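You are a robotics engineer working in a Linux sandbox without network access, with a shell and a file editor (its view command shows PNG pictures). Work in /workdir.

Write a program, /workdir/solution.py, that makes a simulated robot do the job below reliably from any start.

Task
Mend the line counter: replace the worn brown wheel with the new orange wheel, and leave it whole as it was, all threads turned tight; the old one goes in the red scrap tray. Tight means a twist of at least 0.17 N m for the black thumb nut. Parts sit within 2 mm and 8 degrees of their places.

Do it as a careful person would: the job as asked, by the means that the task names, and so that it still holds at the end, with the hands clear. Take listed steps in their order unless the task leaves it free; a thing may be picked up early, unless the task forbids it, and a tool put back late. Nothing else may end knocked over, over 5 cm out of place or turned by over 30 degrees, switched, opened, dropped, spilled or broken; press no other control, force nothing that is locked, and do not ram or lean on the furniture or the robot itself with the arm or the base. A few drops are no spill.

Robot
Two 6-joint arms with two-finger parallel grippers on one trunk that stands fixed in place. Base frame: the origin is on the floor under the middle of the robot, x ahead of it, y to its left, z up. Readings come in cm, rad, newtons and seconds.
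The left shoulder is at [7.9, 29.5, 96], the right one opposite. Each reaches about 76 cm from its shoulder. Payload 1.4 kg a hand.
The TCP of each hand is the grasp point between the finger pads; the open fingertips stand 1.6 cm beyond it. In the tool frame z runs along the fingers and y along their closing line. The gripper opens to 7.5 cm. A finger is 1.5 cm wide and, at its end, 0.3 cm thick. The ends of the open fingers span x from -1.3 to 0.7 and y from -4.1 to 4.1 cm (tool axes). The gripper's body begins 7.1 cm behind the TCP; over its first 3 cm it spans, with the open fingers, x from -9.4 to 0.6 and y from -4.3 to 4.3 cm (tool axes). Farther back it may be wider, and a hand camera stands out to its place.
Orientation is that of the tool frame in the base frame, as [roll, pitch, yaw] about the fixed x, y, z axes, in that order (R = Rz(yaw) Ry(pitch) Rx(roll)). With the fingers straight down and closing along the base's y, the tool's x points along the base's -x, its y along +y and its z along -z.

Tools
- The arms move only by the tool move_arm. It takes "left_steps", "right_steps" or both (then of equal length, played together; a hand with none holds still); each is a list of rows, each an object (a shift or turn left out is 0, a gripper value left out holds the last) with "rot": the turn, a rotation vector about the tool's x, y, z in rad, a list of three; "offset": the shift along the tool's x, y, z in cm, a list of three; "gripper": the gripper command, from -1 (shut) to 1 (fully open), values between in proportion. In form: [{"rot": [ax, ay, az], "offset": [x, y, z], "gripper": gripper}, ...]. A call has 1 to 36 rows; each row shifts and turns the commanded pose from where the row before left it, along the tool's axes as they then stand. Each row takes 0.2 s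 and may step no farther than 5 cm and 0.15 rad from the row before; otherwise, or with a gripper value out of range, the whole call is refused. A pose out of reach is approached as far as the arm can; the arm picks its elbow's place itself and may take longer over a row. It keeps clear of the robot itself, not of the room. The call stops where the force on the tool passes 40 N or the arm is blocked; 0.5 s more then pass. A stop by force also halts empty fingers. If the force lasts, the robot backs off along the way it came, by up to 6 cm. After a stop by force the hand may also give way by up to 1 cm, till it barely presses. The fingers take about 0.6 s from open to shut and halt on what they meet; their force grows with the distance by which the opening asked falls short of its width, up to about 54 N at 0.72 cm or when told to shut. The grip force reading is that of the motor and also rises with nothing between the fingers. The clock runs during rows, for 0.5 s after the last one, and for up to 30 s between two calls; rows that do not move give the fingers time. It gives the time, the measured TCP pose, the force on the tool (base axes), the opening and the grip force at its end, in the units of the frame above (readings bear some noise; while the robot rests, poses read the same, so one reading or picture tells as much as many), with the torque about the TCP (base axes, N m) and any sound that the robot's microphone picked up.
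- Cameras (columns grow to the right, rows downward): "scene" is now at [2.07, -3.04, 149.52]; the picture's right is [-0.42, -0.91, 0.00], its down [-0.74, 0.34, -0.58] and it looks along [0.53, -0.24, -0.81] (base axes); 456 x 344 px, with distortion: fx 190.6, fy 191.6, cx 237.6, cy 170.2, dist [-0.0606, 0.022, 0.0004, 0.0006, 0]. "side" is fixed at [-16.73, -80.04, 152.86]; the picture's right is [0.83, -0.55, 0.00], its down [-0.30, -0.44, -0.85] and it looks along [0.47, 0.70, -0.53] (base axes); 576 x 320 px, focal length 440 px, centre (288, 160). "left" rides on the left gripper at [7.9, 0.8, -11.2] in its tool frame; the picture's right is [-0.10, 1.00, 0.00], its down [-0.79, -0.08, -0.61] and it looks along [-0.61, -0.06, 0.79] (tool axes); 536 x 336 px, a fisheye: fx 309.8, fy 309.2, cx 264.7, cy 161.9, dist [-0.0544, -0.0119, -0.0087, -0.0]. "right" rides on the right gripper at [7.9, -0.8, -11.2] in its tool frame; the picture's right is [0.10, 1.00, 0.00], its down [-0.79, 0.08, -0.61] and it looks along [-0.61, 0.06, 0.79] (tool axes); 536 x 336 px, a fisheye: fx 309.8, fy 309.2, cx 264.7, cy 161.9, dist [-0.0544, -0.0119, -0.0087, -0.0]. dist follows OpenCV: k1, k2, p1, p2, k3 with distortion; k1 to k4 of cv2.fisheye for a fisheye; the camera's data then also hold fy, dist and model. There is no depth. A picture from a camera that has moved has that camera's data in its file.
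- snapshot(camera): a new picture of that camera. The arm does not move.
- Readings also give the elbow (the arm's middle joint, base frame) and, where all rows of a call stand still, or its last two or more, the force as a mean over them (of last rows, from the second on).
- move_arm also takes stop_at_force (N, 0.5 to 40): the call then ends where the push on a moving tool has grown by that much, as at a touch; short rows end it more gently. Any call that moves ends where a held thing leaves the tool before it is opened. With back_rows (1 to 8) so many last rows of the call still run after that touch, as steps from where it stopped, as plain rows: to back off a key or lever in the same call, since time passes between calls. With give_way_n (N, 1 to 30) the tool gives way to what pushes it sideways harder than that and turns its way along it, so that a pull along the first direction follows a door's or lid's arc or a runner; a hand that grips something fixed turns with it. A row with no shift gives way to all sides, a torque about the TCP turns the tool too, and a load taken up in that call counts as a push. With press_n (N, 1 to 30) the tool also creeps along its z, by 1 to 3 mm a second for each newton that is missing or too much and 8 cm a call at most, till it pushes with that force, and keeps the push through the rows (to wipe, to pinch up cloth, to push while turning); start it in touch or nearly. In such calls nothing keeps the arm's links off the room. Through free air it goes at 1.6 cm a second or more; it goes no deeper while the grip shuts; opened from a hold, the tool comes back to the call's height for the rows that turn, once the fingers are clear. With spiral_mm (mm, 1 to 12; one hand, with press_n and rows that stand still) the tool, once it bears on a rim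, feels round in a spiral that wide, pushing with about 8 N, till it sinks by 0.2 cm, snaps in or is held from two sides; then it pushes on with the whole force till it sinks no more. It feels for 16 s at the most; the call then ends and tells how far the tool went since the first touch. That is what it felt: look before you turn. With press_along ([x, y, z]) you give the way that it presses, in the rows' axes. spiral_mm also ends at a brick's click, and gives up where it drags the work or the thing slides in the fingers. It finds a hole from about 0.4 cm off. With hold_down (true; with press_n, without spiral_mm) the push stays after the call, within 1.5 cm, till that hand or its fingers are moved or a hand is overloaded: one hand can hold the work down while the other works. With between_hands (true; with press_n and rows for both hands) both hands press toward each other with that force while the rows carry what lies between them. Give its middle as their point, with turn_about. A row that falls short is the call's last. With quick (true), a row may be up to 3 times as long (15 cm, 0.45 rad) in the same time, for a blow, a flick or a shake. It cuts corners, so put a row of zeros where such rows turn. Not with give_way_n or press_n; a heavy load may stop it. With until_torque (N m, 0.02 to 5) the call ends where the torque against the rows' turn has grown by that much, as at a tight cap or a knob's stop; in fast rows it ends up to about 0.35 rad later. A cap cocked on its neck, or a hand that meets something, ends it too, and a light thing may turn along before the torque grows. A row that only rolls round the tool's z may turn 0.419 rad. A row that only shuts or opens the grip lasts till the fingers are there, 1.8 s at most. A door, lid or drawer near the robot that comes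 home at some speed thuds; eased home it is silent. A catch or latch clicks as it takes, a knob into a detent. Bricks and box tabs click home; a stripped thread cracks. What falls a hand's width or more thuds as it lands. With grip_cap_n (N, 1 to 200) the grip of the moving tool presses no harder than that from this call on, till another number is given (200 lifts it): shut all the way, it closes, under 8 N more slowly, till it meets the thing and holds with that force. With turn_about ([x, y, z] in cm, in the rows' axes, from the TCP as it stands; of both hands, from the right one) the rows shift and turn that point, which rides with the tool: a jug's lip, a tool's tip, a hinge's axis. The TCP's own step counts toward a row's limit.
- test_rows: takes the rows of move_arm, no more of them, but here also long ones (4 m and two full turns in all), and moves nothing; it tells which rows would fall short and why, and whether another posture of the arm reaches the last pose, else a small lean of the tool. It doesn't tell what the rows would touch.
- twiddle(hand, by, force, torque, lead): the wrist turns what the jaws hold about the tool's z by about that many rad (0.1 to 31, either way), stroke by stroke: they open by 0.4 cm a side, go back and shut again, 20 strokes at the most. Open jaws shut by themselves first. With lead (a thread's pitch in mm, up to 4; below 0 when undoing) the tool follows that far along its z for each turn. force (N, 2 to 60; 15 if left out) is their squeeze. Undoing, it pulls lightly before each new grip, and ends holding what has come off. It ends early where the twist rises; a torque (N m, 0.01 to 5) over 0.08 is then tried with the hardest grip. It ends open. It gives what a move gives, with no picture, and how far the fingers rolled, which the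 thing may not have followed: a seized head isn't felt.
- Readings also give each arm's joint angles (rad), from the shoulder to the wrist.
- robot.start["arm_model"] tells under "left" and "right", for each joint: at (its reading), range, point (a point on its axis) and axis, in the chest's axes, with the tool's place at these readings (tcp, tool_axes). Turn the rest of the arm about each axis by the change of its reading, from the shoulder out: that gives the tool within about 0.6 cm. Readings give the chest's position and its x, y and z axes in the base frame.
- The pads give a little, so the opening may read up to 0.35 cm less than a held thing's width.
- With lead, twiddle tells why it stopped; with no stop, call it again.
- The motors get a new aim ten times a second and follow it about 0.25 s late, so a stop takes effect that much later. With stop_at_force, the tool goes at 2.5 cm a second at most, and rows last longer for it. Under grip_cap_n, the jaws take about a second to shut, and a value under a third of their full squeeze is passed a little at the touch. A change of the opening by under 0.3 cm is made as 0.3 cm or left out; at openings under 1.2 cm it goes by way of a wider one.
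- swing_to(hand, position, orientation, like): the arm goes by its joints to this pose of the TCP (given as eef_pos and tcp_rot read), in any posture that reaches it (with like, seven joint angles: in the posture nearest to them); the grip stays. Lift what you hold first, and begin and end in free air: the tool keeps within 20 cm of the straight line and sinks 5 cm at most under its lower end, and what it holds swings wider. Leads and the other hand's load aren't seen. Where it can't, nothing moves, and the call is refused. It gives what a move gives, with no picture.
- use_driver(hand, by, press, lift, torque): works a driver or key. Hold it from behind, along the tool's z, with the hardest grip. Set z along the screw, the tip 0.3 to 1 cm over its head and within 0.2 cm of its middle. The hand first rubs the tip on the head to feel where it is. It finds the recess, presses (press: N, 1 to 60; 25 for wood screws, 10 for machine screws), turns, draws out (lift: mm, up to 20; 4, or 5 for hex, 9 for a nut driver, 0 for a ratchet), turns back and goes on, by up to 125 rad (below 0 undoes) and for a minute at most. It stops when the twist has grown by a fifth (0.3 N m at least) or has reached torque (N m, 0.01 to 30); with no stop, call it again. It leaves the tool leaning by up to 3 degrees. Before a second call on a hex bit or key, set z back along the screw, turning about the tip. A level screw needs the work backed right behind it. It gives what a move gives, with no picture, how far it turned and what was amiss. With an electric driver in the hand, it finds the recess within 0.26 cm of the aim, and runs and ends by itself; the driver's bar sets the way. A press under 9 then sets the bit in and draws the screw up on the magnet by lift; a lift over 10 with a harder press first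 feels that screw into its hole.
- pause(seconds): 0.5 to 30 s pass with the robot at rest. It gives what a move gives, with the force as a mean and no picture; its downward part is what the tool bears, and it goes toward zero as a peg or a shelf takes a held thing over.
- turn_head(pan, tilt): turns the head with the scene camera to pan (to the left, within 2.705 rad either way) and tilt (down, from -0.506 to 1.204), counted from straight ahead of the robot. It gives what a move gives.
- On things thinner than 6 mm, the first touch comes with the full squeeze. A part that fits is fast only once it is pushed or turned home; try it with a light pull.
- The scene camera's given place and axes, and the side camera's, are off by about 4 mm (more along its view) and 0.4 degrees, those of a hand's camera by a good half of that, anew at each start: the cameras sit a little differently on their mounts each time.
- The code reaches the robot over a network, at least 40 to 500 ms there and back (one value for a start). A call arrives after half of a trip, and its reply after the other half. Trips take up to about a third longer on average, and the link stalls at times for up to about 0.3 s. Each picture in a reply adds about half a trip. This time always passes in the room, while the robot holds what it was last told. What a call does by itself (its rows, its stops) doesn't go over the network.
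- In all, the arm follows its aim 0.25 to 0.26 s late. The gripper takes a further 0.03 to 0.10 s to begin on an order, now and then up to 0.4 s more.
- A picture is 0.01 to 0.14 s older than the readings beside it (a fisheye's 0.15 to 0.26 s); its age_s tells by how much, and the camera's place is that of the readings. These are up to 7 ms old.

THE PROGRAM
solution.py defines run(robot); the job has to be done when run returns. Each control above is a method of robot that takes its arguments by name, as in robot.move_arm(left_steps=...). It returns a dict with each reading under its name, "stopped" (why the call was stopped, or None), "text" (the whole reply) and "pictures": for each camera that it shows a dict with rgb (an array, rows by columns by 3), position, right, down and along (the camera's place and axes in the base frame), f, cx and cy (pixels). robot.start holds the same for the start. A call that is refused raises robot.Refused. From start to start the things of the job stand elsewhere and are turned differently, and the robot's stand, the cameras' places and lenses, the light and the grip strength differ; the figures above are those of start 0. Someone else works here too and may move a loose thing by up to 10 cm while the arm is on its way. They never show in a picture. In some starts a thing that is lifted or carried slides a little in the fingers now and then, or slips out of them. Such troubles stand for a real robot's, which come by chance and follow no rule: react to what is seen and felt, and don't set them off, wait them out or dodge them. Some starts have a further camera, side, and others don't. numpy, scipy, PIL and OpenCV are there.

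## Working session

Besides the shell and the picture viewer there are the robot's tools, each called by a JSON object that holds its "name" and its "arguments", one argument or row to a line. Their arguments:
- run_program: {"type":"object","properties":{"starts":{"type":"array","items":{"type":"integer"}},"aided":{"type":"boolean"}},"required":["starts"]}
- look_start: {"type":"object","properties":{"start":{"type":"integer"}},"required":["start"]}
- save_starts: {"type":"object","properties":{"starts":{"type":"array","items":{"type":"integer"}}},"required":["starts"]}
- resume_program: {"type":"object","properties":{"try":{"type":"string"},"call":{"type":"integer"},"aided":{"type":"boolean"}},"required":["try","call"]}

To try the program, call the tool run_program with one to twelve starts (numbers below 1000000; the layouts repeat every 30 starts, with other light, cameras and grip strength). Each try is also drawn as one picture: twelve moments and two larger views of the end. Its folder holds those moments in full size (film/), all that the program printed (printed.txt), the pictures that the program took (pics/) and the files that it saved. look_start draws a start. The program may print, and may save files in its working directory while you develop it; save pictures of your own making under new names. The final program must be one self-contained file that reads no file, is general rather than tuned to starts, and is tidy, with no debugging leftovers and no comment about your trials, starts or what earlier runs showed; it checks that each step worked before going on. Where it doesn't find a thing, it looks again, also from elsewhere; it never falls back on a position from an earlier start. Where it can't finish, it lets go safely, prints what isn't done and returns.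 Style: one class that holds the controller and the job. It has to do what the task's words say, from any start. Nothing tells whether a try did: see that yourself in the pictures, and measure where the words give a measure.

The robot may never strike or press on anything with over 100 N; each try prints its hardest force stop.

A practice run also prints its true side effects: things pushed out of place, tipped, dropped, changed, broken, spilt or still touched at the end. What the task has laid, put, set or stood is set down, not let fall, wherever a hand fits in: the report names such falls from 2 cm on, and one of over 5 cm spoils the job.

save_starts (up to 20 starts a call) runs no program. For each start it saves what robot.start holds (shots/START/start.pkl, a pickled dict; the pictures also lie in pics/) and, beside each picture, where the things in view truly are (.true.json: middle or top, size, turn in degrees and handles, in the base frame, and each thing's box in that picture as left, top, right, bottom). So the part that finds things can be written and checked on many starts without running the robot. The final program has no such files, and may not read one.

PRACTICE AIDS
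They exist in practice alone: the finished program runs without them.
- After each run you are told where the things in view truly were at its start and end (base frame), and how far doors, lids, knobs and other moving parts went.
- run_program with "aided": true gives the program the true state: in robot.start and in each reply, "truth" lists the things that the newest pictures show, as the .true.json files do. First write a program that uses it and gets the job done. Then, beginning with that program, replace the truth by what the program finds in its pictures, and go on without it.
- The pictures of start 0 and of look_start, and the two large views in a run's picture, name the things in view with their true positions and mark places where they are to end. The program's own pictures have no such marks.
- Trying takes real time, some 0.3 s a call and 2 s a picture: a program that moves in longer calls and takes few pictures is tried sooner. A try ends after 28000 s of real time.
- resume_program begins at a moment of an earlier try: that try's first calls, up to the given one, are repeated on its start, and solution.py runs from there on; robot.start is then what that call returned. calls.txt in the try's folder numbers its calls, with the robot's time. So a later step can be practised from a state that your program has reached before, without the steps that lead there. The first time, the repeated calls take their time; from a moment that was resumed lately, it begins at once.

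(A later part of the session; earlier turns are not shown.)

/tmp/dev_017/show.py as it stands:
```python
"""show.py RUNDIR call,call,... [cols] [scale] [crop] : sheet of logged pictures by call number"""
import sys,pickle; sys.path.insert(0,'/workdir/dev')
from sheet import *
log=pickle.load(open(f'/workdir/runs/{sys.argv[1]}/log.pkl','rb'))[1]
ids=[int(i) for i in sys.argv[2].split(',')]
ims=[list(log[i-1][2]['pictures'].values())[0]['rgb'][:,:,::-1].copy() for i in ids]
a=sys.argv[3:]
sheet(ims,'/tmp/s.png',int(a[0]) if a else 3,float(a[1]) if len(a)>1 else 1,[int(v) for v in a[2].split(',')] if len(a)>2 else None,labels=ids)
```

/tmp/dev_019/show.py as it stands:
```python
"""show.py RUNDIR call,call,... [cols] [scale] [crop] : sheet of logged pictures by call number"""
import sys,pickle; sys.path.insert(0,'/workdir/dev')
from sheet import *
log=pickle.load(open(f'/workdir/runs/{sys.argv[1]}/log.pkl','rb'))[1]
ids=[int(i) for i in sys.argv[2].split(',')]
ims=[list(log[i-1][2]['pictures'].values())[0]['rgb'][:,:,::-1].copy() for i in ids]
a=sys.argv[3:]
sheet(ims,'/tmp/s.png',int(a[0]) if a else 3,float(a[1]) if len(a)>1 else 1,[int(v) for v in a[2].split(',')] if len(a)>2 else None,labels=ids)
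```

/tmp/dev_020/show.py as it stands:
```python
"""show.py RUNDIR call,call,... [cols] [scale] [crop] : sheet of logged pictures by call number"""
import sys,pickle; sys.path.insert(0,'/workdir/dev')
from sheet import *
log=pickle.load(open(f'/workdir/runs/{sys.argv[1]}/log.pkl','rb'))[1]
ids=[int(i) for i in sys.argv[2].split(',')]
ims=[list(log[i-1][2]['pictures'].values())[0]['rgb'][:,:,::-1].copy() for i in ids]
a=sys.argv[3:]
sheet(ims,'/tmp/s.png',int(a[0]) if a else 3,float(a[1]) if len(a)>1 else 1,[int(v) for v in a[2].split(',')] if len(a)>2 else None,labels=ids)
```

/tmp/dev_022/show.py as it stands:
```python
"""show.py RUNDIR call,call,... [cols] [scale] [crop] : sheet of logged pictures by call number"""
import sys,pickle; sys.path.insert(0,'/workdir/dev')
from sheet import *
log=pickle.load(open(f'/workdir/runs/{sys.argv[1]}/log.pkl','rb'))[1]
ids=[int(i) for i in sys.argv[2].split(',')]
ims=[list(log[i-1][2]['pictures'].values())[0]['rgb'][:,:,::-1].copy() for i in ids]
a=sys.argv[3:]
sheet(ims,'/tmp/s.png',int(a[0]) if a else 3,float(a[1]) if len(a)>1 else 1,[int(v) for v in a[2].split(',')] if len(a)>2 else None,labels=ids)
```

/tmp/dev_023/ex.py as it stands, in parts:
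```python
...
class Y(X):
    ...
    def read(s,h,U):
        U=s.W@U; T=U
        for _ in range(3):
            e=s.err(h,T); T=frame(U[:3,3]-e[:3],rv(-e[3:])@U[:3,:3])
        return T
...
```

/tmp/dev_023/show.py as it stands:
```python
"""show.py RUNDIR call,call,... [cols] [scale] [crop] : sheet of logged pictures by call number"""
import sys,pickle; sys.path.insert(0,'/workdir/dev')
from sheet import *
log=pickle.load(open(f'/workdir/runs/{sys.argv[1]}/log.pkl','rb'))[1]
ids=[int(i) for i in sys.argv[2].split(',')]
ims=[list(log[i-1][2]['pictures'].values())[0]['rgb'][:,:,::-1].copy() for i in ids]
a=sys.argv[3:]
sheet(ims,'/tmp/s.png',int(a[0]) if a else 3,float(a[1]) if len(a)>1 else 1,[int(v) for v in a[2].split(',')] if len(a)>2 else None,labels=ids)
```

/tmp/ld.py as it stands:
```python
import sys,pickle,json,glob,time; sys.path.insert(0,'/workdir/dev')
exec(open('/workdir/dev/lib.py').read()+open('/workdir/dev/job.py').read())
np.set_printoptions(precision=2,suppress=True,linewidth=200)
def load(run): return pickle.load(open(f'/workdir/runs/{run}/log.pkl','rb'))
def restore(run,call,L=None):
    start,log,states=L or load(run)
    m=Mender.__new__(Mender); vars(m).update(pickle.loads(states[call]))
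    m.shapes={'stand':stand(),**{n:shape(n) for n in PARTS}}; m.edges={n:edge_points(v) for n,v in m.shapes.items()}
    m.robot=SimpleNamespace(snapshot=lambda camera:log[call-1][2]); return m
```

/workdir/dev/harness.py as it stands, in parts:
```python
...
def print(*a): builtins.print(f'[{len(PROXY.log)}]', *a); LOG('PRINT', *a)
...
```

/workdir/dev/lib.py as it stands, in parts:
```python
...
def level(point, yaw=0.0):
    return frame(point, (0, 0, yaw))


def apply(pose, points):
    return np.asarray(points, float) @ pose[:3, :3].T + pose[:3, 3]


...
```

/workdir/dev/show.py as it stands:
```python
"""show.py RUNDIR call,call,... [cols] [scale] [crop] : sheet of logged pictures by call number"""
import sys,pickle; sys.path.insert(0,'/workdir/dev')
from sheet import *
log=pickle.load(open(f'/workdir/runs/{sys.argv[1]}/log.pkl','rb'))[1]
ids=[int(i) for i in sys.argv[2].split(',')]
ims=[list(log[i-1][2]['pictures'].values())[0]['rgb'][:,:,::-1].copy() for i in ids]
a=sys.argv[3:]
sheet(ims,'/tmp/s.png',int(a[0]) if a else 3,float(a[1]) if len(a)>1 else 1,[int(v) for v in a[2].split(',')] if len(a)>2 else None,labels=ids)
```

{"name": "run_program", "arguments": {
  "starts": [13,44,49,23,66,74,43,48,55,59,31,40],
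  "aided": true
}}

```text
start 13: the program ran to its end; ended at 1200 s after 681 calls; force stops 0; side effects: none; picture: runs/023_start13/film.png
truly, at the start (base frame, cm): new orange wheel middle [44.1, 25.3, 74.8], turned -27.0 degrees; brass counter gear middle [51.5, 9.5, 78.9], turned -90.0 degrees; dial bridge middle [51.5, 9.5, 81.0], turned -90.0 degrees; black thumb nut middle [51.5, 15.3, 81.3], turned -90.0 degrees; black thumb nut middle [51.5, 3.7, 81.3], turned -90.0 degrees; worn brown wheel middle [51.5, 9.5, 76.6], turned -90.0 degrees; scrap tray top [47.8, -8.3, 74.4], turned 108.0 degrees; red scrap tray middle [47.8, -8.3, 75.5], turned 108.0 degrees
truly, at the end (base frame, cm): new orange wheel middle [51.5, 9.5, 76.6], turned -28.0 degrees; white spacer middle [51.5, 9.5, 77.9], turned -89.0 degrees; brass counter gear middle [51.5, 9.5, 78.9], turned -90.0 degrees; dial bridge middle [51.5, 9.5, 81.0], turned -90.0 degrees; black thumb nut middle [51.5, 15.3, 81.3], turned -169.0 degrees; black thumb nut middle [51.5, 3.7, 81.3], turned -116.0 degrees; worn brown wheel middle [47.7, -8.0, 75.2], turned -90.0 degrees; scrap tray top [47.9, -8.3, 74.4], turned 108.0 degrees; green t-shirt middle [59.9, -48.5, 74.2], its own corners (two of the hem, then the upper outer ends) [[33.9, -66.8, 74.2], [33.9, -30.3, 74.3], [72.6, -21.1, 74.3], [72.6, -76.0, 74.3]], the middle of its top edge [82.3, -48.5, 74.2], 100% lying open
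[308] Trying again: the old wheel left the fingers.
[680] Done: the new wheel is in, both nuts are tight and the old wheel lies in the tray.

start 44: the program ran to its end; ended at 1269 s after 741 calls; force stops 0; side effects: none; picture: runs/023_start44/film.png
truly, at the start (base frame, cm): new orange wheel middle [41.8, 19.5, 74.8], turned 149.0 degrees; brass counter gear middle [51.5, 4.5, 78.9], turned -90.0 degrees; dial bridge middle [51.5, 4.5, 81.0], turned -90.0 degrees; black thumb nut middle [51.5, 10.3, 81.3], turned -90.0 degrees; black thumb nut middle [51.5, -1.3, 81.3], turned -90.0 degrees; worn brown wheel middle [51.5, 4.5, 76.6], turned -90.0 degrees; scrap tray top [49.6, -13.2, 74.4], turned 178.0 degrees; red scrap tray middle [49.6, -13.2, 75.5], turned 178.0 degrees
truly, at the end (base frame, cm): new orange wheel middle [51.5, 4.5, 76.6], turned 149.0 degrees; white spacer middle [51.5, 4.5, 77.9], turned -91.0 degrees; brass counter gear middle [51.5, 4.5, 78.9], turned -92.0 degrees; dial bridge middle [51.5, 4.5, 81.0], turned -90.0 degrees; black thumb nut middle [51.5, 10.3, 81.3], turned -66.0 degrees; black thumb nut middle [51.5, -1.3, 81.3], turned -70.0 degrees; worn brown wheel middle [49.9, -13.3, 75.2], turned -90.0 degrees; scrap tray top [49.6, -13.2, 74.4], turned 178.0 degrees; green t-shirt middle [59.9, -53.5, 74.2], its own corners (two of the hem, then the upper outer ends) [[33.9, -71.8, 74.2], [33.9, -35.3, 74.3], [72.6, -26.1, 74.3], [72.6, -81.0, 74.3]], the middle of its top edge [82.3, -53.5, 74.2], 100% lying open
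[248] Trying again: the bridge left the fingers.
[740] Done: the new wheel is in, both nuts are tight and the old wheel lies in the tray.

start 49: the program ran to its end; ended at 1455 s after 736 calls; force stops 0; side effects: none; picture: runs/023_start49/film.png
truly, at the start (base frame, cm): new orange wheel middle [39.9, 20.4, 74.8], turned 42.0 degrees; brass counter gear middle [51.5, 4.5, 78.9], turned -90.0 degrees; dial bridge middle [51.5, 4.5, 81.0], turned -90.0 degrees; black thumb nut middle [51.5, 10.3, 81.3], turned -90.0 degrees; black thumb nut middle [51.5, -1.3, 81.3], turned -90.0 degrees; worn brown wheel middle [51.5, 4.5, 76.6], turned -90.0 degrees; scrap tray top [49.4, -16.9, 74.4], turned -96.0 degrees; red scrap tray middle [49.4, -16.9, 75.5], turned -96.0 degrees; leaflet middle [71.7, 3.2, 87.3], turned -83.0 degrees
truly, at the end (base frame, cm): new orange wheel middle [51.5, 4.4, 76.6], turned 42.0 degrees; white spacer middle [51.5, 4.5, 77.9], turned -91.0 degrees; brass counter gear middle [51.5, 4.5, 78.9], turned -90.0 degrees; dial bridge middle [51.5, 4.5, 81.0], turned -90.0 degrees; black thumb nut middle [51.5, 10.3, 81.3], turned -115.0 degrees; black thumb nut middle [51.5, -1.3, 81.3], turned -72.0 degrees; worn brown wheel middle [49.3, -16.8, 75.2], turned -91.0 degrees; scrap tray top [49.5, -16.9, 74.4], turned -96.0 degrees; red scrap tray middle [49.5, -16.9, 75.5], turned -96.0 degrees; green t-shirt middle [59.9, -53.5, 74.2], its own corners (two of the hem, then the upper outer ends) [[33.9, -71.8, 74.2], [33.9, -35.3, 74.3], [72.6, -26.1, 74.3], [72.6, -81.0, 74.3]], the middle of its top edge [82.3, -53.5, 74.2], 100% lying open
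[735] Done: the new wheel is in, both nuts are tight and the old wheel lies in the tray.

start 23: the program ran to its end; ended at 1372 s after 642 calls; force stops 0; side effects: none; picture: runs/023_start23/film.png
truly, at the start (base frame, cm): new orange wheel middle [35.1, -2.4, 74.8], turned -47.0 degrees; brass counter gear middle [46.5, -5.5, 78.9], turned -90.0 degrees; dial bridge middle [46.5, -5.5, 81.0], turned -90.0 degrees; black thumb nut middle [46.5, 0.3, 81.3], turned -90.0 degrees; black thumb nut middle [46.5, -11.3, 81.3], turned -90.0 degrees; worn brown wheel middle [46.5, -5.5, 76.6], turned -90.0 degrees; scrap tray top [42.5, -20.0, 74.4], turned -105.0 degrees; red scrap tray middle [42.5, -20.0, 75.5], turned -105.0 degrees; leaflet middle [66.4, -7.7, 87.3], turned -77.0 degrees
truly, at the end (base frame, cm): new orange wheel middle [46.5, -5.5, 76.6], turned -48.0 degrees; white spacer middle [46.5, -5.5, 77.9], turned -90.0 degrees; brass counter gear middle [46.5, -5.5, 78.9], turned -90.0 degrees; dial bridge middle [46.5, -5.6, 81.0], turned -90.0 degrees; black thumb nut middle [46.5, 0.3, 81.3], turned -40.0 degrees; black thumb nut middle [46.5, -11.3, 81.3], turned -9.0 degrees; worn brown wheel middle [42.1, -20.2, 75.2], turned -91.0 degrees; scrap tray top [42.5, -20.0, 74.4], turned -105.0 degrees; red scrap tray middle [42.5, -20.0, 75.5], turned -105.0 degrees; green t-shirt middle [54.9, -63.5, 74.2], its own corners (two of the hem, then the upper outer ends) [[28.9, -81.8, 74.2], [28.9, -45.3, 74.3], [67.6, -36.1, 74.3], [67.6, -91.0, 74.3]], the middle of its top edge [77.3, -63.5, 74.2], 100% lying open
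[641] Done: the new wheel is in, both nuts are tight and the old wheel lies in the tray.

start 66: the program ran to its end; ended at 1233 s after 739 calls; force stops 0; side effects: none; picture: runs/023_start66/film.png
truly, at the start (base frame, cm): new orange wheel middle [33.1, 10.8, 74.8], turned 26.0 degrees; brass counter gear middle [47.4, 4.2, 78.9], turned -45.0 degrees; dial bridge middle [47.4, 4.2, 81.0], turned -45.0 degrees; black thumb nut middle [43.3, 8.3, 81.3], turned -45.0 degrees; black thumb nut middle [51.5, 0.1, 81.3], turned -45.0 degrees; worn brown wheel middle [47.4, 4.2, 76.6], turned -45.0 degrees; scrap tray top [62.6, -9.0, 74.4], turned -142.0 degrees; leaflet middle [62.4, 18.5, 87.3], turned -44.0 degrees; red scrap tray middle [62.6, -9.0, 75.5], turned -142.0 degrees
truly, at the end (base frame, cm): new orange wheel middle [47.4, 4.2, 76.6], turned 26.0 degrees; white spacer middle [47.4, 4.3, 77.9], turned -40.0 degrees; brass counter gear middle [47.4, 4.2, 78.9], turned -45.0 degrees; dial bridge middle [47.4, 4.2, 81.0], turned -45.0 degrees; black thumb nut middle [43.3, 8.3, 81.3], turned -27.0 degrees; black thumb nut middle [51.5, 0.1, 81.3], turned -30.0 degrees; worn brown wheel middle [62.7, -9.0, 75.2], turned -45.0 degrees; scrap tray top [62.7, -9.0, 74.4], turned -142.0 degrees
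[738] Done: the new wheel is in, both nuts are tight and the old wheel lies in the tray.

start 74: the program ran to its end; ended at 1410 s after 780 calls; force stops 0; side effects: none; picture: runs/023_start74/film.png
truly, at the start (base frame, cm): new orange wheel middle [41.8, 19.5, 74.8], turned 149.0 degrees; brass counter gear middle [51.5, 4.5, 78.9], turned -90.0 degrees; dial bridge middle [51.5, 4.5, 81.0], turned -90.0 degrees; black thumb nut middle [51.5, 10.3, 81.3], turned -90.0 degrees; black thumb nut middle [51.5, -1.3, 81.3], turned -90.0 degrees; worn brown wheel middle [51.5, 4.5, 76.6], turned -90.0 degrees; scrap tray top [49.6, -13.2, 74.4], turned 178.0 degrees; red scrap tray middle [49.6, -13.2, 75.5], turned 178.0 degrees
truly, at the end (base frame, cm): new orange wheel middle [51.5, 4.5, 76.6], turned 149.0 degrees; white spacer middle [51.5, 4.5, 77.9], turned -86.0 degrees; brass counter gear middle [51.5, 4.4, 78.9], turned -91.0 degrees; dial bridge middle [51.5, 4.5, 81.0], turned -90.0 degrees; black thumb nut middle [51.5, 10.3, 81.3], turned -110.0 degrees; black thumb nut middle [51.5, -1.3, 81.3], turned -24.0 degrees; worn brown wheel middle [49.7, -13.4, 75.2], turned -90.0 degrees; scrap tray top [49.6, -13.2, 74.4], turned 178.0 degrees; green t-shirt middle [59.9, -53.5, 74.2], its own corners (two of the hem, then the upper outer ends) [[33.9, -71.8, 74.2], [33.9, -35.3, 74.3], [72.6, -26.1, 74.3], [72.6, -81.0, 74.3]], the middle of its top edge [82.3, -53.5, 74.2], 100% lying open
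[20] Trying again: the fingers missed the left nut.
[779] Done: the new wheel is in, both nuts are tight and the old wheel lies in the tray.

start 43: the program ran to its end; ended at 624 s after 329 calls; force stops 10, the hardest at 51 N; side effects: counter wheel worn is still touched; picture: runs/023_start43/film.png
truly, at the start (base frame, cm): new orange wheel middle [44.1, 25.3, 74.8], turned -27.0 degrees; dial bridge middle [51.5, 9.5, 81.0], turned -90.0 degrees; black thumb nut middle [51.5, 15.3, 81.3], turned -90.0 degrees; black thumb nut middle [51.5, 3.7, 81.3], turned -90.0 degrees; worn brown wheel middle [51.5, 9.5, 76.6], turned -90.0 degrees; scrap tray top [47.8, -8.3, 74.4], turned 108.0 degrees; red scrap tray middle [47.8, -8.3, 75.5], turned 108.0 degrees
truly, at the end (base frame, cm): new orange wheel middle [44.1, 25.3, 74.8], turned -27.0 degrees; white spacer middle [41.5, -0.4, 74.5], turned -96.0 degrees; brass counter gear middle [34.4, 18.0, 74.5], turned -90.0 degrees; dial bridge middle [40.7, 10.5, 75.4], turned -90.0 degrees; black thumb nut middle [36.9, 23.1, 74.7], turned -143.0 degrees; black thumb nut middle [51.1, 21.1, 74.7], turned -89.0 degrees; worn brown wheel middle [22.1, 39.8, 95.6], turned -57.0 degrees; scrap tray top [48.0, -8.4, 74.4], turned 108.0 degrees; green t-shirt middle [59.9, -48.5, 74.2], its own corners (two of the hem, then the upper outer ends) [[33.9, -66.8, 74.2], [33.9, -30.3, 74.3], [72.6, -21.1, 74.3], [72.6, -76.0, 74.3]], the middle of its top edge [82.3, -48.5, 74.2], 100% lying open
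[277] Trying again: the old wheel came down on something.
[282] Trying again: the hand ran into something.
[287] Trying again: the hand ran into something.
[292] Trying again: the hand ran into something.
[297] Trying again: the hand ran into something.
[302] Trying again: the hand ran into something.
[307] Trying again: the hand ran into something.
[312] Trying again: the hand ran into something.
[317] Trying again: the hand ran into something.
[322] Trying again: the hand ran into something.
[322] Giving up: the old wheel could not be brought to the tray. Not done: old wheel to the tray, new wheel to the seat, spacer to the seat, gear to the seat, bridge to the seat, left nut to the seat, right nut to the seat

start 48: the program ran to its end; ended at 1043 s after 614 calls; force stops 0; side effects: none; picture: runs/023_start48/film.png
truly, at the start (base frame, cm): new orange wheel middle [39.2, 9.3, 74.8], turned -21.0 degrees; dial bridge middle [46.5, -0.5, 81.0], turned -90.0 degrees; black thumb nut middle [46.5, 5.3, 81.3], turned -90.0 degrees; black thumb nut middle [46.5, -6.3, 81.3], turned -90.0 degrees; worn brown wheel middle [46.5, -0.5, 76.6], turned -90.0 degrees; scrap tray top [37.8, -13.8, 74.4], turned -62.0 degrees; red scrap tray middle [37.8, -13.8, 75.5], turned -62.0 degrees
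truly, at the end (base frame, cm): new orange wheel middle [46.5, -0.5, 76.6], turned -20.0 degrees; white spacer middle [46.5, -0.5, 77.9], turned -86.0 degrees; brass counter gear middle [46.5, -0.5, 78.9], turned -90.0 degrees; dial bridge middle [46.5, -0.5, 81.0], turned -90.0 degrees; black thumb nut middle [46.5, 5.3, 81.3], turned -109.0 degrees; black thumb nut middle [46.5, -6.3, 81.3], turned -87.0 degrees; worn brown wheel middle [37.5, -14.0, 75.2], turned -90.0 degrees; scrap tray top [37.8, -13.8, 74.4], turned -62.0 degrees; red scrap tray middle [37.8, -13.8, 75.5], turned -62.0 degrees; green t-shirt middle [54.9, -58.5, 74.2], its own corners (two of the hem, then the upper outer ends) [[28.9, -76.8, 74.2], [28.9, -40.3, 74.3], [67.6, -31.1, 74.3], [67.6, -86.0, 74.3]], the middle of its top edge [77.3, -58.5, 74.2], 100% lying open
[613] Done: the new wheel is in, both nuts are tight and the old wheel lies in the tray.

start 55: the program ran to its end; ended at 1416 s after 753 calls; force stops 0; side effects: none; picture: runs/023_start55/film.png
truly, at the start (base frame, cm): new orange wheel middle [37.0, 6.1, 74.8], turned 36.0 degrees; brass counter gear middle [51.5, 4.5, 78.9], turned -90.0 degrees; dial bridge middle [51.5, 4.5, 81.0], turned -90.0 degrees; black thumb nut middle [51.5, 10.3, 81.3], turned -90.0 degrees; black thumb nut middle [51.5, -1.3, 81.3], turned -90.0 degrees; worn brown wheel middle [51.5, 4.5, 76.6], turned -90.0 degrees; scrap tray top [44.2, -12.4, 74.4], turned -56.0 degrees; red scrap tray middle [44.2, -12.4, 75.5], turned -56.0 degrees
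truly, at the end (base frame, cm): new orange wheel middle [51.5, 4.5, 76.6], turned 36.0 degrees; white spacer middle [51.5, 4.5, 77.9], turned -91.0 degrees; brass counter gear middle [51.5, 4.5, 78.9], turned -90.0 degrees; dial bridge middle [51.5, 4.5, 81.0], turned -90.0 degrees; black thumb nut middle [51.5, 10.3, 81.3], turned -56.0 degrees; black thumb nut middle [51.5, -1.3, 81.3], turned -71.0 degrees; worn brown wheel middle [44.0, -12.5, 75.2], turned -70.0 degrees; scrap tray top [44.3, -12.4, 74.4], turned -56.0 degrees; red scrap tray middle [44.3, -12.4, 75.5], turned -56.0 degrees; green t-shirt middle [59.9, -53.5, 74.2], its own corners (two of the hem, then the upper outer ends) [[33.9, -71.8, 74.2], [33.9, -35.3, 74.3], [72.6, -26.1, 74.3], [72.6, -81.0, 74.3]], the middle of its top edge [82.3, -53.5, 74.2], 100% lying open
[134] Trying again: the fingers missed the right nut.
[752] Done: the new wheel is in, both nuts are tight and the old wheel lies in the tray.

start 59: the program ran to its end; ended at 1245 s after 699 calls; force stops 0; side effects: none; picture: runs/023_start59/film.png
truly, at the start (base frame, cm): new orange wheel middle [35.3, 6.9, 74.8], turned 176.0 degrees; dial bridge middle [46.5, -5.5, 81.0], turned -90.0 degrees; black thumb nut middle [46.5, 0.3, 81.3], turned -90.0 degrees; black thumb nut middle [46.5, -11.3, 81.3], turned -90.0 degrees; worn brown wheel middle [46.5, -5.5, 76.6], turned -90.0 degrees; scrap tray top [43.1, -21.4, 74.4], turned 6.0 degrees; red scrap tray middle [43.1, -21.4, 75.5], turned 6.0 degrees; leaflet middle [70.6, -7.3, 87.3], turned -90.0 degrees
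truly, at the end (base frame, cm): new orange wheel middle [46.5, -5.5, 76.6], turned 176.0 degrees; white spacer middle [46.5, -5.5, 77.9], turned -90.0 degrees; brass counter gear middle [46.5, -5.5, 78.9], turned -87.0 degrees; dial bridge middle [46.5, -5.5, 81.0], turned -90.0 degrees; black thumb nut middle [46.5, 0.3, 81.3], turned -47.0 degrees; black thumb nut middle [46.5, -11.3, 81.3], turned -18.0 degrees; worn brown wheel middle [42.6, -21.3, 75.2], turned -90.0 degrees; scrap tray top [43.1, -21.3, 74.4], turned 6.0 degrees; red scrap tray middle [43.1, -21.3, 75.5], turned 6.0 degrees
[247] Trying again: the gear left the fingers.
[698] Done: the new wheel is in, both nuts are tight and the old wheel lies in the tray.

start 31: the program ran to its end; ended at 1271 s after 694 calls; force stops 0; side effects: none; picture: runs/023_start31/film.png
truly, at the start (base frame, cm): new orange wheel middle [41.1, 19.4, 74.8], turned 95.0 degrees; brass counter gear middle [46.5, -0.5, 78.9], turned -90.0 degrees; dial bridge middle [46.5, -0.5, 81.0], turned -90.0 degrees; black thumb nut middle [46.5, 5.3, 81.3], turned -90.0 degrees; black thumb nut middle [46.5, -6.3, 81.3], turned -90.0 degrees; worn brown wheel middle [46.5, -0.5, 76.6], turned -90.0 degrees; scrap tray top [42.2, -18.7, 74.4], turned -18.0 degrees; red scrap tray middle [42.2, -18.7, 75.5], turned -18.0 degrees
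truly, at the end (base frame, cm): new orange wheel middle [46.5, -0.5, 76.6], turned 95.0 degrees; white spacer middle [46.5, -0.5, 77.9], turned -89.0 degrees; brass counter gear middle [46.5, -0.5, 78.9], turned -90.0 degrees; dial bridge middle [46.4, -0.5, 81.0], turned -90.0 degrees; black thumb nut middle [46.5, 5.3, 81.3], turned -105.0 degrees; black thumb nut middle [46.5, -6.3, 81.3], turned -82.0 degrees; worn brown wheel middle [41.9, -18.7, 75.2], turned -50.0 degrees; scrap tray top [42.2, -18.7, 74.4], turned -18.0 degrees; red scrap tray middle [42.2, -18.7, 75.5], turned -18.0 degrees; green t-shirt middle [54.9, -58.5, 74.2], its own corners (two of the hem, then the upper outer ends) [[28.9, -76.8, 74.2], [28.9, -40.3, 74.3], [67.6, -31.1, 74.3], [67.6, -86.0, 74.3]], the middle of its top edge [77.3, -58.5, 74.2], 100% lying open
[693] Done: the new wheel is in, both nuts are tight and the old wheel lies in the tray.

start 40: the program ran to its end; ended at 1219 s after 656 calls; force stops 0; side effects: none; picture: runs/023_start40/film.png
truly, at the start (base frame, cm): new orange wheel middle [32.0, 9.4, 74.8], turned -103.0 degrees; brass counter gear middle [46.5, 9.5, 78.9], turned -90.0 degrees; dial bridge middle [46.5, 9.5, 81.0], turned -90.0 degrees; black thumb nut middle [46.5, 15.3, 81.3], turned -90.0 degrees; black thumb nut middle [46.5, 3.7, 81.3], turned -90.0 degrees; worn brown wheel middle [46.5, 9.5, 76.6], turned -90.0 degrees; scrap tray top [37.3, -4.2, 74.4], turned -68.0 degrees; red scrap tray middle [37.3, -4.2, 75.5], turned -68.0 degrees
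truly, at the end (base frame, cm): new orange wheel middle [46.5, 9.5, 76.6], turned -102.0 degrees; white spacer middle [46.5, 9.5, 77.9], turned -90.0 degrees; brass counter gear middle [46.5, 9.5, 78.9], turned -89.0 degrees; dial bridge middle [46.5, 9.5, 81.0], turned -90.0 degrees; black thumb nut middle [46.5, 15.3, 81.3], turned -170.0 degrees; black thumb nut middle [46.5, 3.7, 81.3], turned -58.0 degrees; worn brown wheel middle [37.0, -3.7, 75.2], turned -90.0 degrees; scrap tray top [37.3, -4.2, 74.4], turned -68.0 degrees; green t-shirt middle [54.9, -48.5, 74.2], its own corners (two of the hem, then the upper outer ends) [[28.9, -66.7, 74.2], [28.9, -30.3, 74.3], [67.6, -21.0, 74.3], [67.6, -76.0, 74.3]], the middle of its top edge [77.3, -48.5, 74.2], 100% lying open
[655] Done: the new wheel is in, both nuts are tight and the old wheel lies in the tray.
```

```bash
cd /workdir; cp -r dev /tmp/dev_023; awk '$1>=255 && $1<=290' runs/023_start43/dbg.txt | grep -v settle | cut -c1-200; python3 dev/show.py 023_start43 275,279,284 3 0.8 2>&1 | tail -1
```

```text
255 490 look good 0.81 share 0.61 n 222 tip [-10.24 -9.92 4.82] moved [0.49 0.84 -0.69]
257 494 glide miss [2.05 0.05 -5.77] F [-2.8, 3.0, 3.7] load [-10.2 -10.01 0.07] true (([-10. , -9.9, 0.]), -96.0, 1)
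261 499 look good 0.78 share 0.54 n 193 tip [-10.26 -9.88 4.61] moved [-0.94 -0.44 -0.78]
261 499 sight spacer good 1.00 share 1.00 n 42 [-10.08 -9.86 0.04] moved [1.24 1.46 0.4] rot [0. -0. -11.2] true (([-10. , -9.9, 0.]), -96.0, 0)
261 499 MARK ===== 5 old wheel -> tray
261 499 plan ('left', 'tilt 35', ([0., 0.]), 'cost 1.3') to [-2.94 -17.98 0.4] 5.6s
264 510 look good 0.79 share 0.63 n 359 tip [-0.48 -0.22 5.54] moved [-0.71 -1.23 -1.]
268 519 glide miss [0.73 0.33 -2.05] F [-0.1, 0.2, 0.6]
269 521 glide miss [0.54 0.48 1.1] F [0.9, 0.2, 1.9]
270 522 glide miss [0.87 0.81 0.87] F [0.9, -0.9, 1.4]
270 522 arrived True [-0.88 -0.79 -0.86]
272 524 look good 0.81 share 0.52 n 246 tip [-0.01 0.04 2.03] moved [0.69 1.14 -0.51]
272 524 sight old wheel good 1.00 share 0.77 n 146 [0.12 -0.01 1.73] moved [0.5 -0.87 -0.68] rot [-0. 0.1 -0.3] true (([0. , 0. , 1.8]), -91.0, 0)
275 531 look good 0.73 share 0.66 n 156 tip [-3.18 -17.77 6.48] moved [0.27 1.12 -2.35]
275 531 sight tray good 0.79 share 0.19 n 129 [-3.68 -17.9 0.01] moved [-7.44 0.85 0.06] rot [-0.2 0.4 108.2] true (([-3.7, -17.8, 0.]), 108.0, 0)
275 531 sight tray good 0.66 share 0.20 n 111 [-3.08 -18.31 -0.39] moved [-9.3 -3.5 -3.86] rot [1.2 -1.2 108.5] true (([-3.7, -17.8, 0.]), 108.0, 0)
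277 536 glide miss [-2.54 1.26 -18.4] F [-1.0, -0.5, 7.5] load [-3.42 -18.04 1.72] true (([-3.4, -17.8, 0.4]), -90.0, 1)
277 536 PRINT Trying again: the old wheel came down on something.
280 544 look good 0.70 share 0.54 n 86 tip [-17.36 19.77 4.78] moved [0.31 -1.19 0.75]
282 548 STOPPED stopped in row 6 (left hand): the force on the tool passed its limit at 50 N (the readings are from after the
282 548 glide miss [6.59 0.88 -18.27] F [-2.6, -0.2, 4.8] load [-17.45 19.89 1.27] true (([-17.4, 19.8, -0.]), -90.0, 0)
282 548 PRINT Trying again: the hand ran into something.
285 551 look good 0.70 share 0.54 n 87 tip [-16.74 19.96 4.65] moved [-0.41 -0.05 -0.09]
287 555 STOPPED stopped in row 5 (left hand): the force on the tool passed its limit at 48 N (the readings are from after the
287 555 glide miss [6.49 0.8 -18.28] F [-4.1, 0.2, 6.4] load [-17.45 19.89 1.27] true (([-17.4, 19.8, -0.]), -90.0, 0)
287 555 PRINT Trying again: the hand ran into something.
290 559 look good 0.71 share 0.56 n 90 tip [-16.96 20.08 4.61] moved [-0.01 -0.02 0.13]
IndexError: list index out of range
```

```bash
cd /workdir && cat dev/show.py; python3 - <<'E'
exec(open('/tmp/ld.py').read())
start,log,states=load('023_start43')
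for c in range(271,284):
    n,a,r=log[c-1]
    w=[t for t in r.get('truth',[]) if 'brown' in t['name']]
    print(c,n,r.get('left_eef_pos'),r.get('left_finger_gap'),r.get('left_gripper_force'),[(t['centre'],t['tilt']) for t in w], r.get('stopped') and r['stopped'][:30])
E
python3 dev/show.py 023_start43 272,275,280,285 2 1
```

```text
"""show.py RUNDIR call,call,... [cols] [scale] [crop] : sheet of logged pictures by call number"""
import sys,pickle; sys.path.insert(0,'/workdir/dev')
from sheet import *
log=pickle.load(open(f'/workdir/runs/{sys.argv[1]}/log.pkl','rb'))[1]
ids=[int(i) for i in sys.argv[2].split(',')]
ims=[list(log[i-1][2]['pictures'].values())[0]['rgb'][:,:,::-1].copy() for i in ids]
a=sys.argv[3:]
sheet(ims,'/tmp/s.png',int(a[0]) if a else 3,float(a[1]) if len(a)>1 else 1,[int(v) for v in a[2].split(',')] if len(a)>2 else None,labels=ids)
271 move_arm [50.91, 8.84, 77.77] 5.11 56.9 [([51.5, 9.5, 76.6], 0)] None
272 snapshot None None None [([51.5, 9.5, 76.6], 0)] None
273 move_arm [50.81, 8.88, 85.66] 5.11 56.7 [([51.4, 9.5, 83.1], 1)] None
274 move_arm [47.42, -9.16, 82.47] 5.11 56.3 [([48.4, -8.1, 79.7], 1)] None
275 snapshot None None None [([48.4, -8.1, 79.7], 1)] None
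276 move_arm [46.82, -9.25, 78.05] 5.11 56.7 [([47.8, -8.1, 75.2], 1)] None
277 move_arm [47.03, -9.46, 77.92] 5.11 57.2 [([48.1, -8.3, 75.2], 1)] None
278 move_arm [47.13, -9.07, 81.58] 5.11 57.0 [([47.9, -8.2, 78.6], 1)] None
279 move_arm [33.77, 29.23, 80.24] 5.11 56.3 [([34.2, 29.1, 78.0], 1)] None
280 snapshot None None None [([34.2, 29.1, 78.0], 1)] None
281 move_arm [33.61, 29.33, 76.99] 5.11 56.8 [([34.0, 29.3, 74.8], 1)] None
282 move_arm [33.58, 29.3, 76.95] 5.11 57.0 [([34.1, 29.3, 74.8], 0)] stopped in row 6 (left hand): 
283 move_arm [33.63, 29.48, 80.17] 5.11 56.6 [([34.0, 29.4, 77.9], 1)] None
```

View /tmp/s.png

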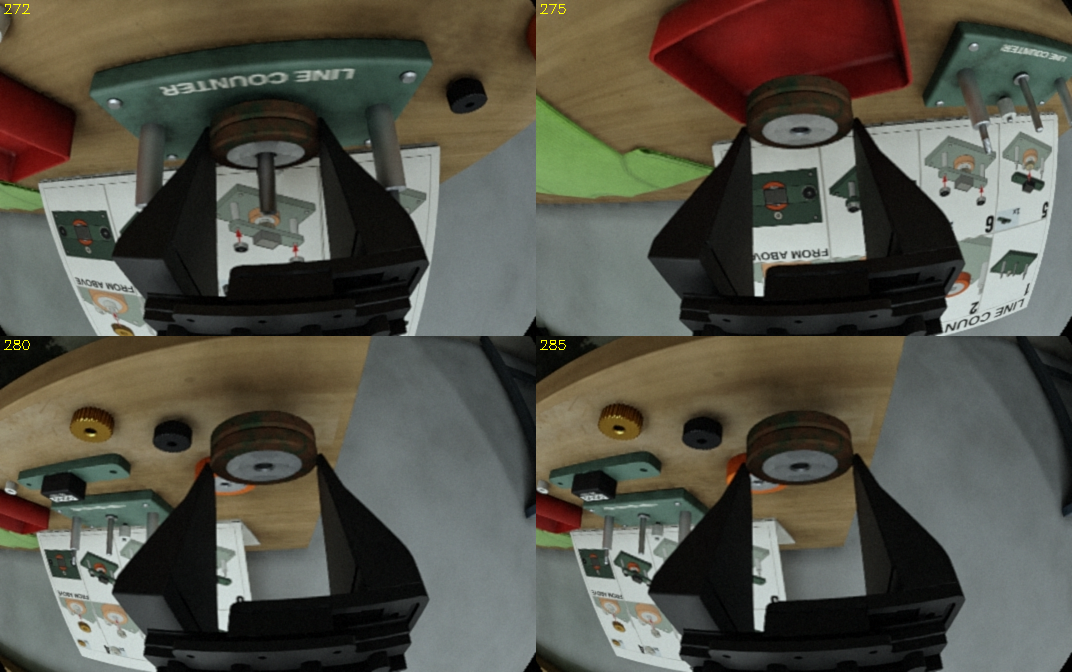

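```bash
cd /workdir && awk '$1>=4 && $1<=24' runs/023_start74/dbg.txt | cut -c1-150; awk '$1>=120 && $1<=138' runs/023_start55/dbg.txt | cut -c1-150; python3 - <<'E'
exec(open('/tmp/ld.py').read())
for run,c,s in (('023_start74',20,'left'),('023_start55',134,'left'),('022_start18',121,'left')):
    start,log,states=load(run); r=log[c-1][2]
    print(run,r['left_finger_gap'],r['left_gripper_force'],r['right_finger_gap'],r['right_gripper_force'],log[c-1][1].keys())
E
```

```text
4 8 counter [52.25 5.4 74.] -0.0 {'tray': ([-1.4, -18.2]), 'new wheel': ([-9.4, 14.8])}
4 8 MARK ===== 0 left nut -> table
4 8 plan ('left', 'tilt 20', ([0., 0., -100., 60.]), 'cost 1.6') to [-16.8 -6.8 0.] 5.1s
7 16 look good 0.98 share 0.50 n 436 tip [-6.09 0.58 14.82] moved [8.36 5.71 7.24]
7 16 mount [0.81 -2.01 -0.05 -0.3 0.03 0.13]
9 21 look good 0.98 share 0.45 n 491 tip [-0.17 5.78 10.79] moved [-0.91 -1.1 -1.16]
11 25 look good 0.98 share 0.23 n 309 tip [0.01 5.8 10.24] moved [1.03 -0.23 -0.7]
13 33 look good 0.88 share 0.46 n 391 tip [0.14 5.58 10.36] moved [1.45 0. 0.02]
16 40 settle 3 miss [0.48 -0.17 0.4] bias [1. 0.79 1.14]
17 42 glide miss [-0.01 -0.54 -0.39] F [0.7, -0.6, 1.5]
18 44 glide miss [-0.15 -0.03 -0.19] F [0.4, 0.5, 2.1]
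19 45 glide miss [1.09 -0.25 0.91] F [0.2, 0.0, 1.8]
19 45 arrived True [-1.09 0.25 -1.02]
20 47 PRINT Trying again: the fingers missed the left nut.
24 55 look good 0.97 share 0.49 n 404 tip [-5.94 6.2 12.76] moved [-0.04 1.1 0.18]
24 55 sight left nut good 1.00 share 0.98 n 42 [-0. 5.81 6.6] moved [-0. 0.1 -0.03] rot [-0. 0.1 -0.] true (([0. , 5.8, 6.6]), -90.0, 0)
24 55 plan ('left', 'tilt 15', ([0., 0., -100., 70.]), 'cost 1.0') to [-16.8 -6.8 0.] 3.1s
120 234 glide miss [3.57 -2.06 9.51] F [3.9, -1.9, 0.9]
120 234 arrived False [-3.61 2.09 -9.55]
125 246 settle 5 miss [0.11 0. 0.71] bias [-0.37 -0.91 1.14]
126 248 glide miss [1.27 0.09 1.69] F [0.8, -1.1, 0.2]
127 250 glide miss [0.85 0.37 0.07] F [-1.2, 1.2, 0.3]
128 251 glide miss [0.64 -1.64 4.7] F [-5.5, 2.2, 0.8]
128 251 arrived False [-0.65 1.66 -4.73]
130 255 settle 2 miss [0.87 -0.21 1.52] bias [0.24 -1.06 2.21]
131 257 glide miss [-0.36 1.2 -2.32] F [0.0, -0.6, 0.4]
132 258 glide miss [1.69 -0.69 5.] F [1.7, -1.8, 0.1]
133 260 glide miss [1.32 -0.21 4.79] F [5.5, -3.4, 0.2]
133 260 arrived False [-1.34 0.22 -4.8]
134 261 PRINT Trying again: the fingers missed the right nut.
138 269 look good 0.96 share 0.50 n 393 tip [-5.64 -5.83 13.15] moved [0.3 1.22 -0.69]
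138 269 sight right nut good 0.95 share 0.98 n 40 [-0. -5.82 6.62] moved [-0.05 -0.2 0.16] rot [0.1 0. -0.] true (([0. , -5.8, 6.6]), -90.0, 0)
138 269 plan ('left', 'tilt 35', ([0., 0., -90., 20.]), 'cost 3.8') to [-16. -5.6 0.] 4.4s
023_start74 2.98 55.8 7.5 0.0 dict_keys(['left_steps', 'grip_cap_n'])
023_start55 2.93 50.0 7.51 0.0 dict_keys(['left_steps', 'grip_cap_n'])
022_start18 2.9 54.9 7.49 0.0 dict_keys(['left_steps', 'grip_cap_n'])
```

```bash
cd /workdir && python3 - <<'E'
exec(open('/tmp/ld.py').read())
import re
KEY={'left nut':'nut','right nut':'nut','bridge':'bridge','gear':'gear','spacer':'spacer','old wheel':'brown','new wheel':'orange'}
for f in sorted(glob.glob('/workdir/runs/0[12][0-9]_*/dbg.txt')):
    txt=open(f).read()
    ms=re.findall(r'^(\d+) (\d+) PRINT.*?the ([a-z ]+) left the fingers',txt,re.M)
    if not ms: continue
    start,log,states=pickle.load(open(f[:-7]+'log.pkl','rb'))
    b=[t for t in start.get('truth',[]) if 'bridge' in t['name']]
    if not b: continue
    W=level((*b[0]['centre'][:2],74),np.radians(b[0]['yaw']+90))
    for c,t,name in ms[:2]:
        c=int(c); out=[]
        for k in range(c-3,min(c+6,len(log))+1):
            ts=[t for t in log[k-1][2].get('truth',[]) if KEY[name] in t['name'] and 'centre' in t]
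            s=' '.join(f"{apply(inv(W),t['centre']).round(1)}t{t['tilt']}" for t in ts)
            if s and (not out or out[-1].split(':')[1]!=s): out.append(f'{k-c}:{s}')
        print(f[14:-8],name,'t',t,' '.join(out).replace('  ',' ')[:210])
E
```

```text
019_start1 left nut t 982 -3:[0. 5.8 7.3]t0 [-14.2 -24.8  0.7]t0
019_start1 left nut t 1028 -3:[0. 5.8 7.3]t0 [-14.2 -24.8  0.7]t0
019_start13 left nut t 986 -3:[0. 5.8 7.4]t0 [-18.6  9.5  0.7]t0 0:[0. 5.8 7.3]t0 [-18.6  9.5  0.7]t0
019_start13 left nut t 1038 -3:[0. 5.8 7.3]t0 [-18.6  9.5  0.7]t0
019_start27 gear t 367 -3:[0. 0. 4.9]t0
019_start5 right nut t 1152 -3:[0. 5.8 7.3]t0 [ 0. -5.8 7.3]t0
019_start5 right nut t 1200 -3:[0. 5.8 7.3]t0 [ 0. -5.8 7.3]t0
019_start7 bridge t 384 -3:[0. 0. 7.]t0 -1:[-0.1 0.1 10.6]t1 0:[-14.6  2.  1.4]t0
022_start24 gear t 664 -3:[-8.4 18.4 0.5]t0 -2:[-8.3 18.4 0.5]t0 0:[-8.4 18.1 0.5]t0
022_start26 new wheel t 460 -3:[-8.3 15.  0.8]t0 0:[-8.4 15.  1. ]t4 1:[-8.4 15.  0.8]t0
023_start13 old wheel t 536 -3:[0. 0. 2.6]t0
023_start44 bridge t 402 -3:[0. 0. 7.]t0 -1:[-0.2 0. 10.2]t1 0:[-11.7  0.2  1.4]t0
023_start59 gear t 433 -3:[0. 0. 9.8]t0 -2:[-3.6 12.4 4.7]t0 0:[-3.8 12.2 0.5]t0
```

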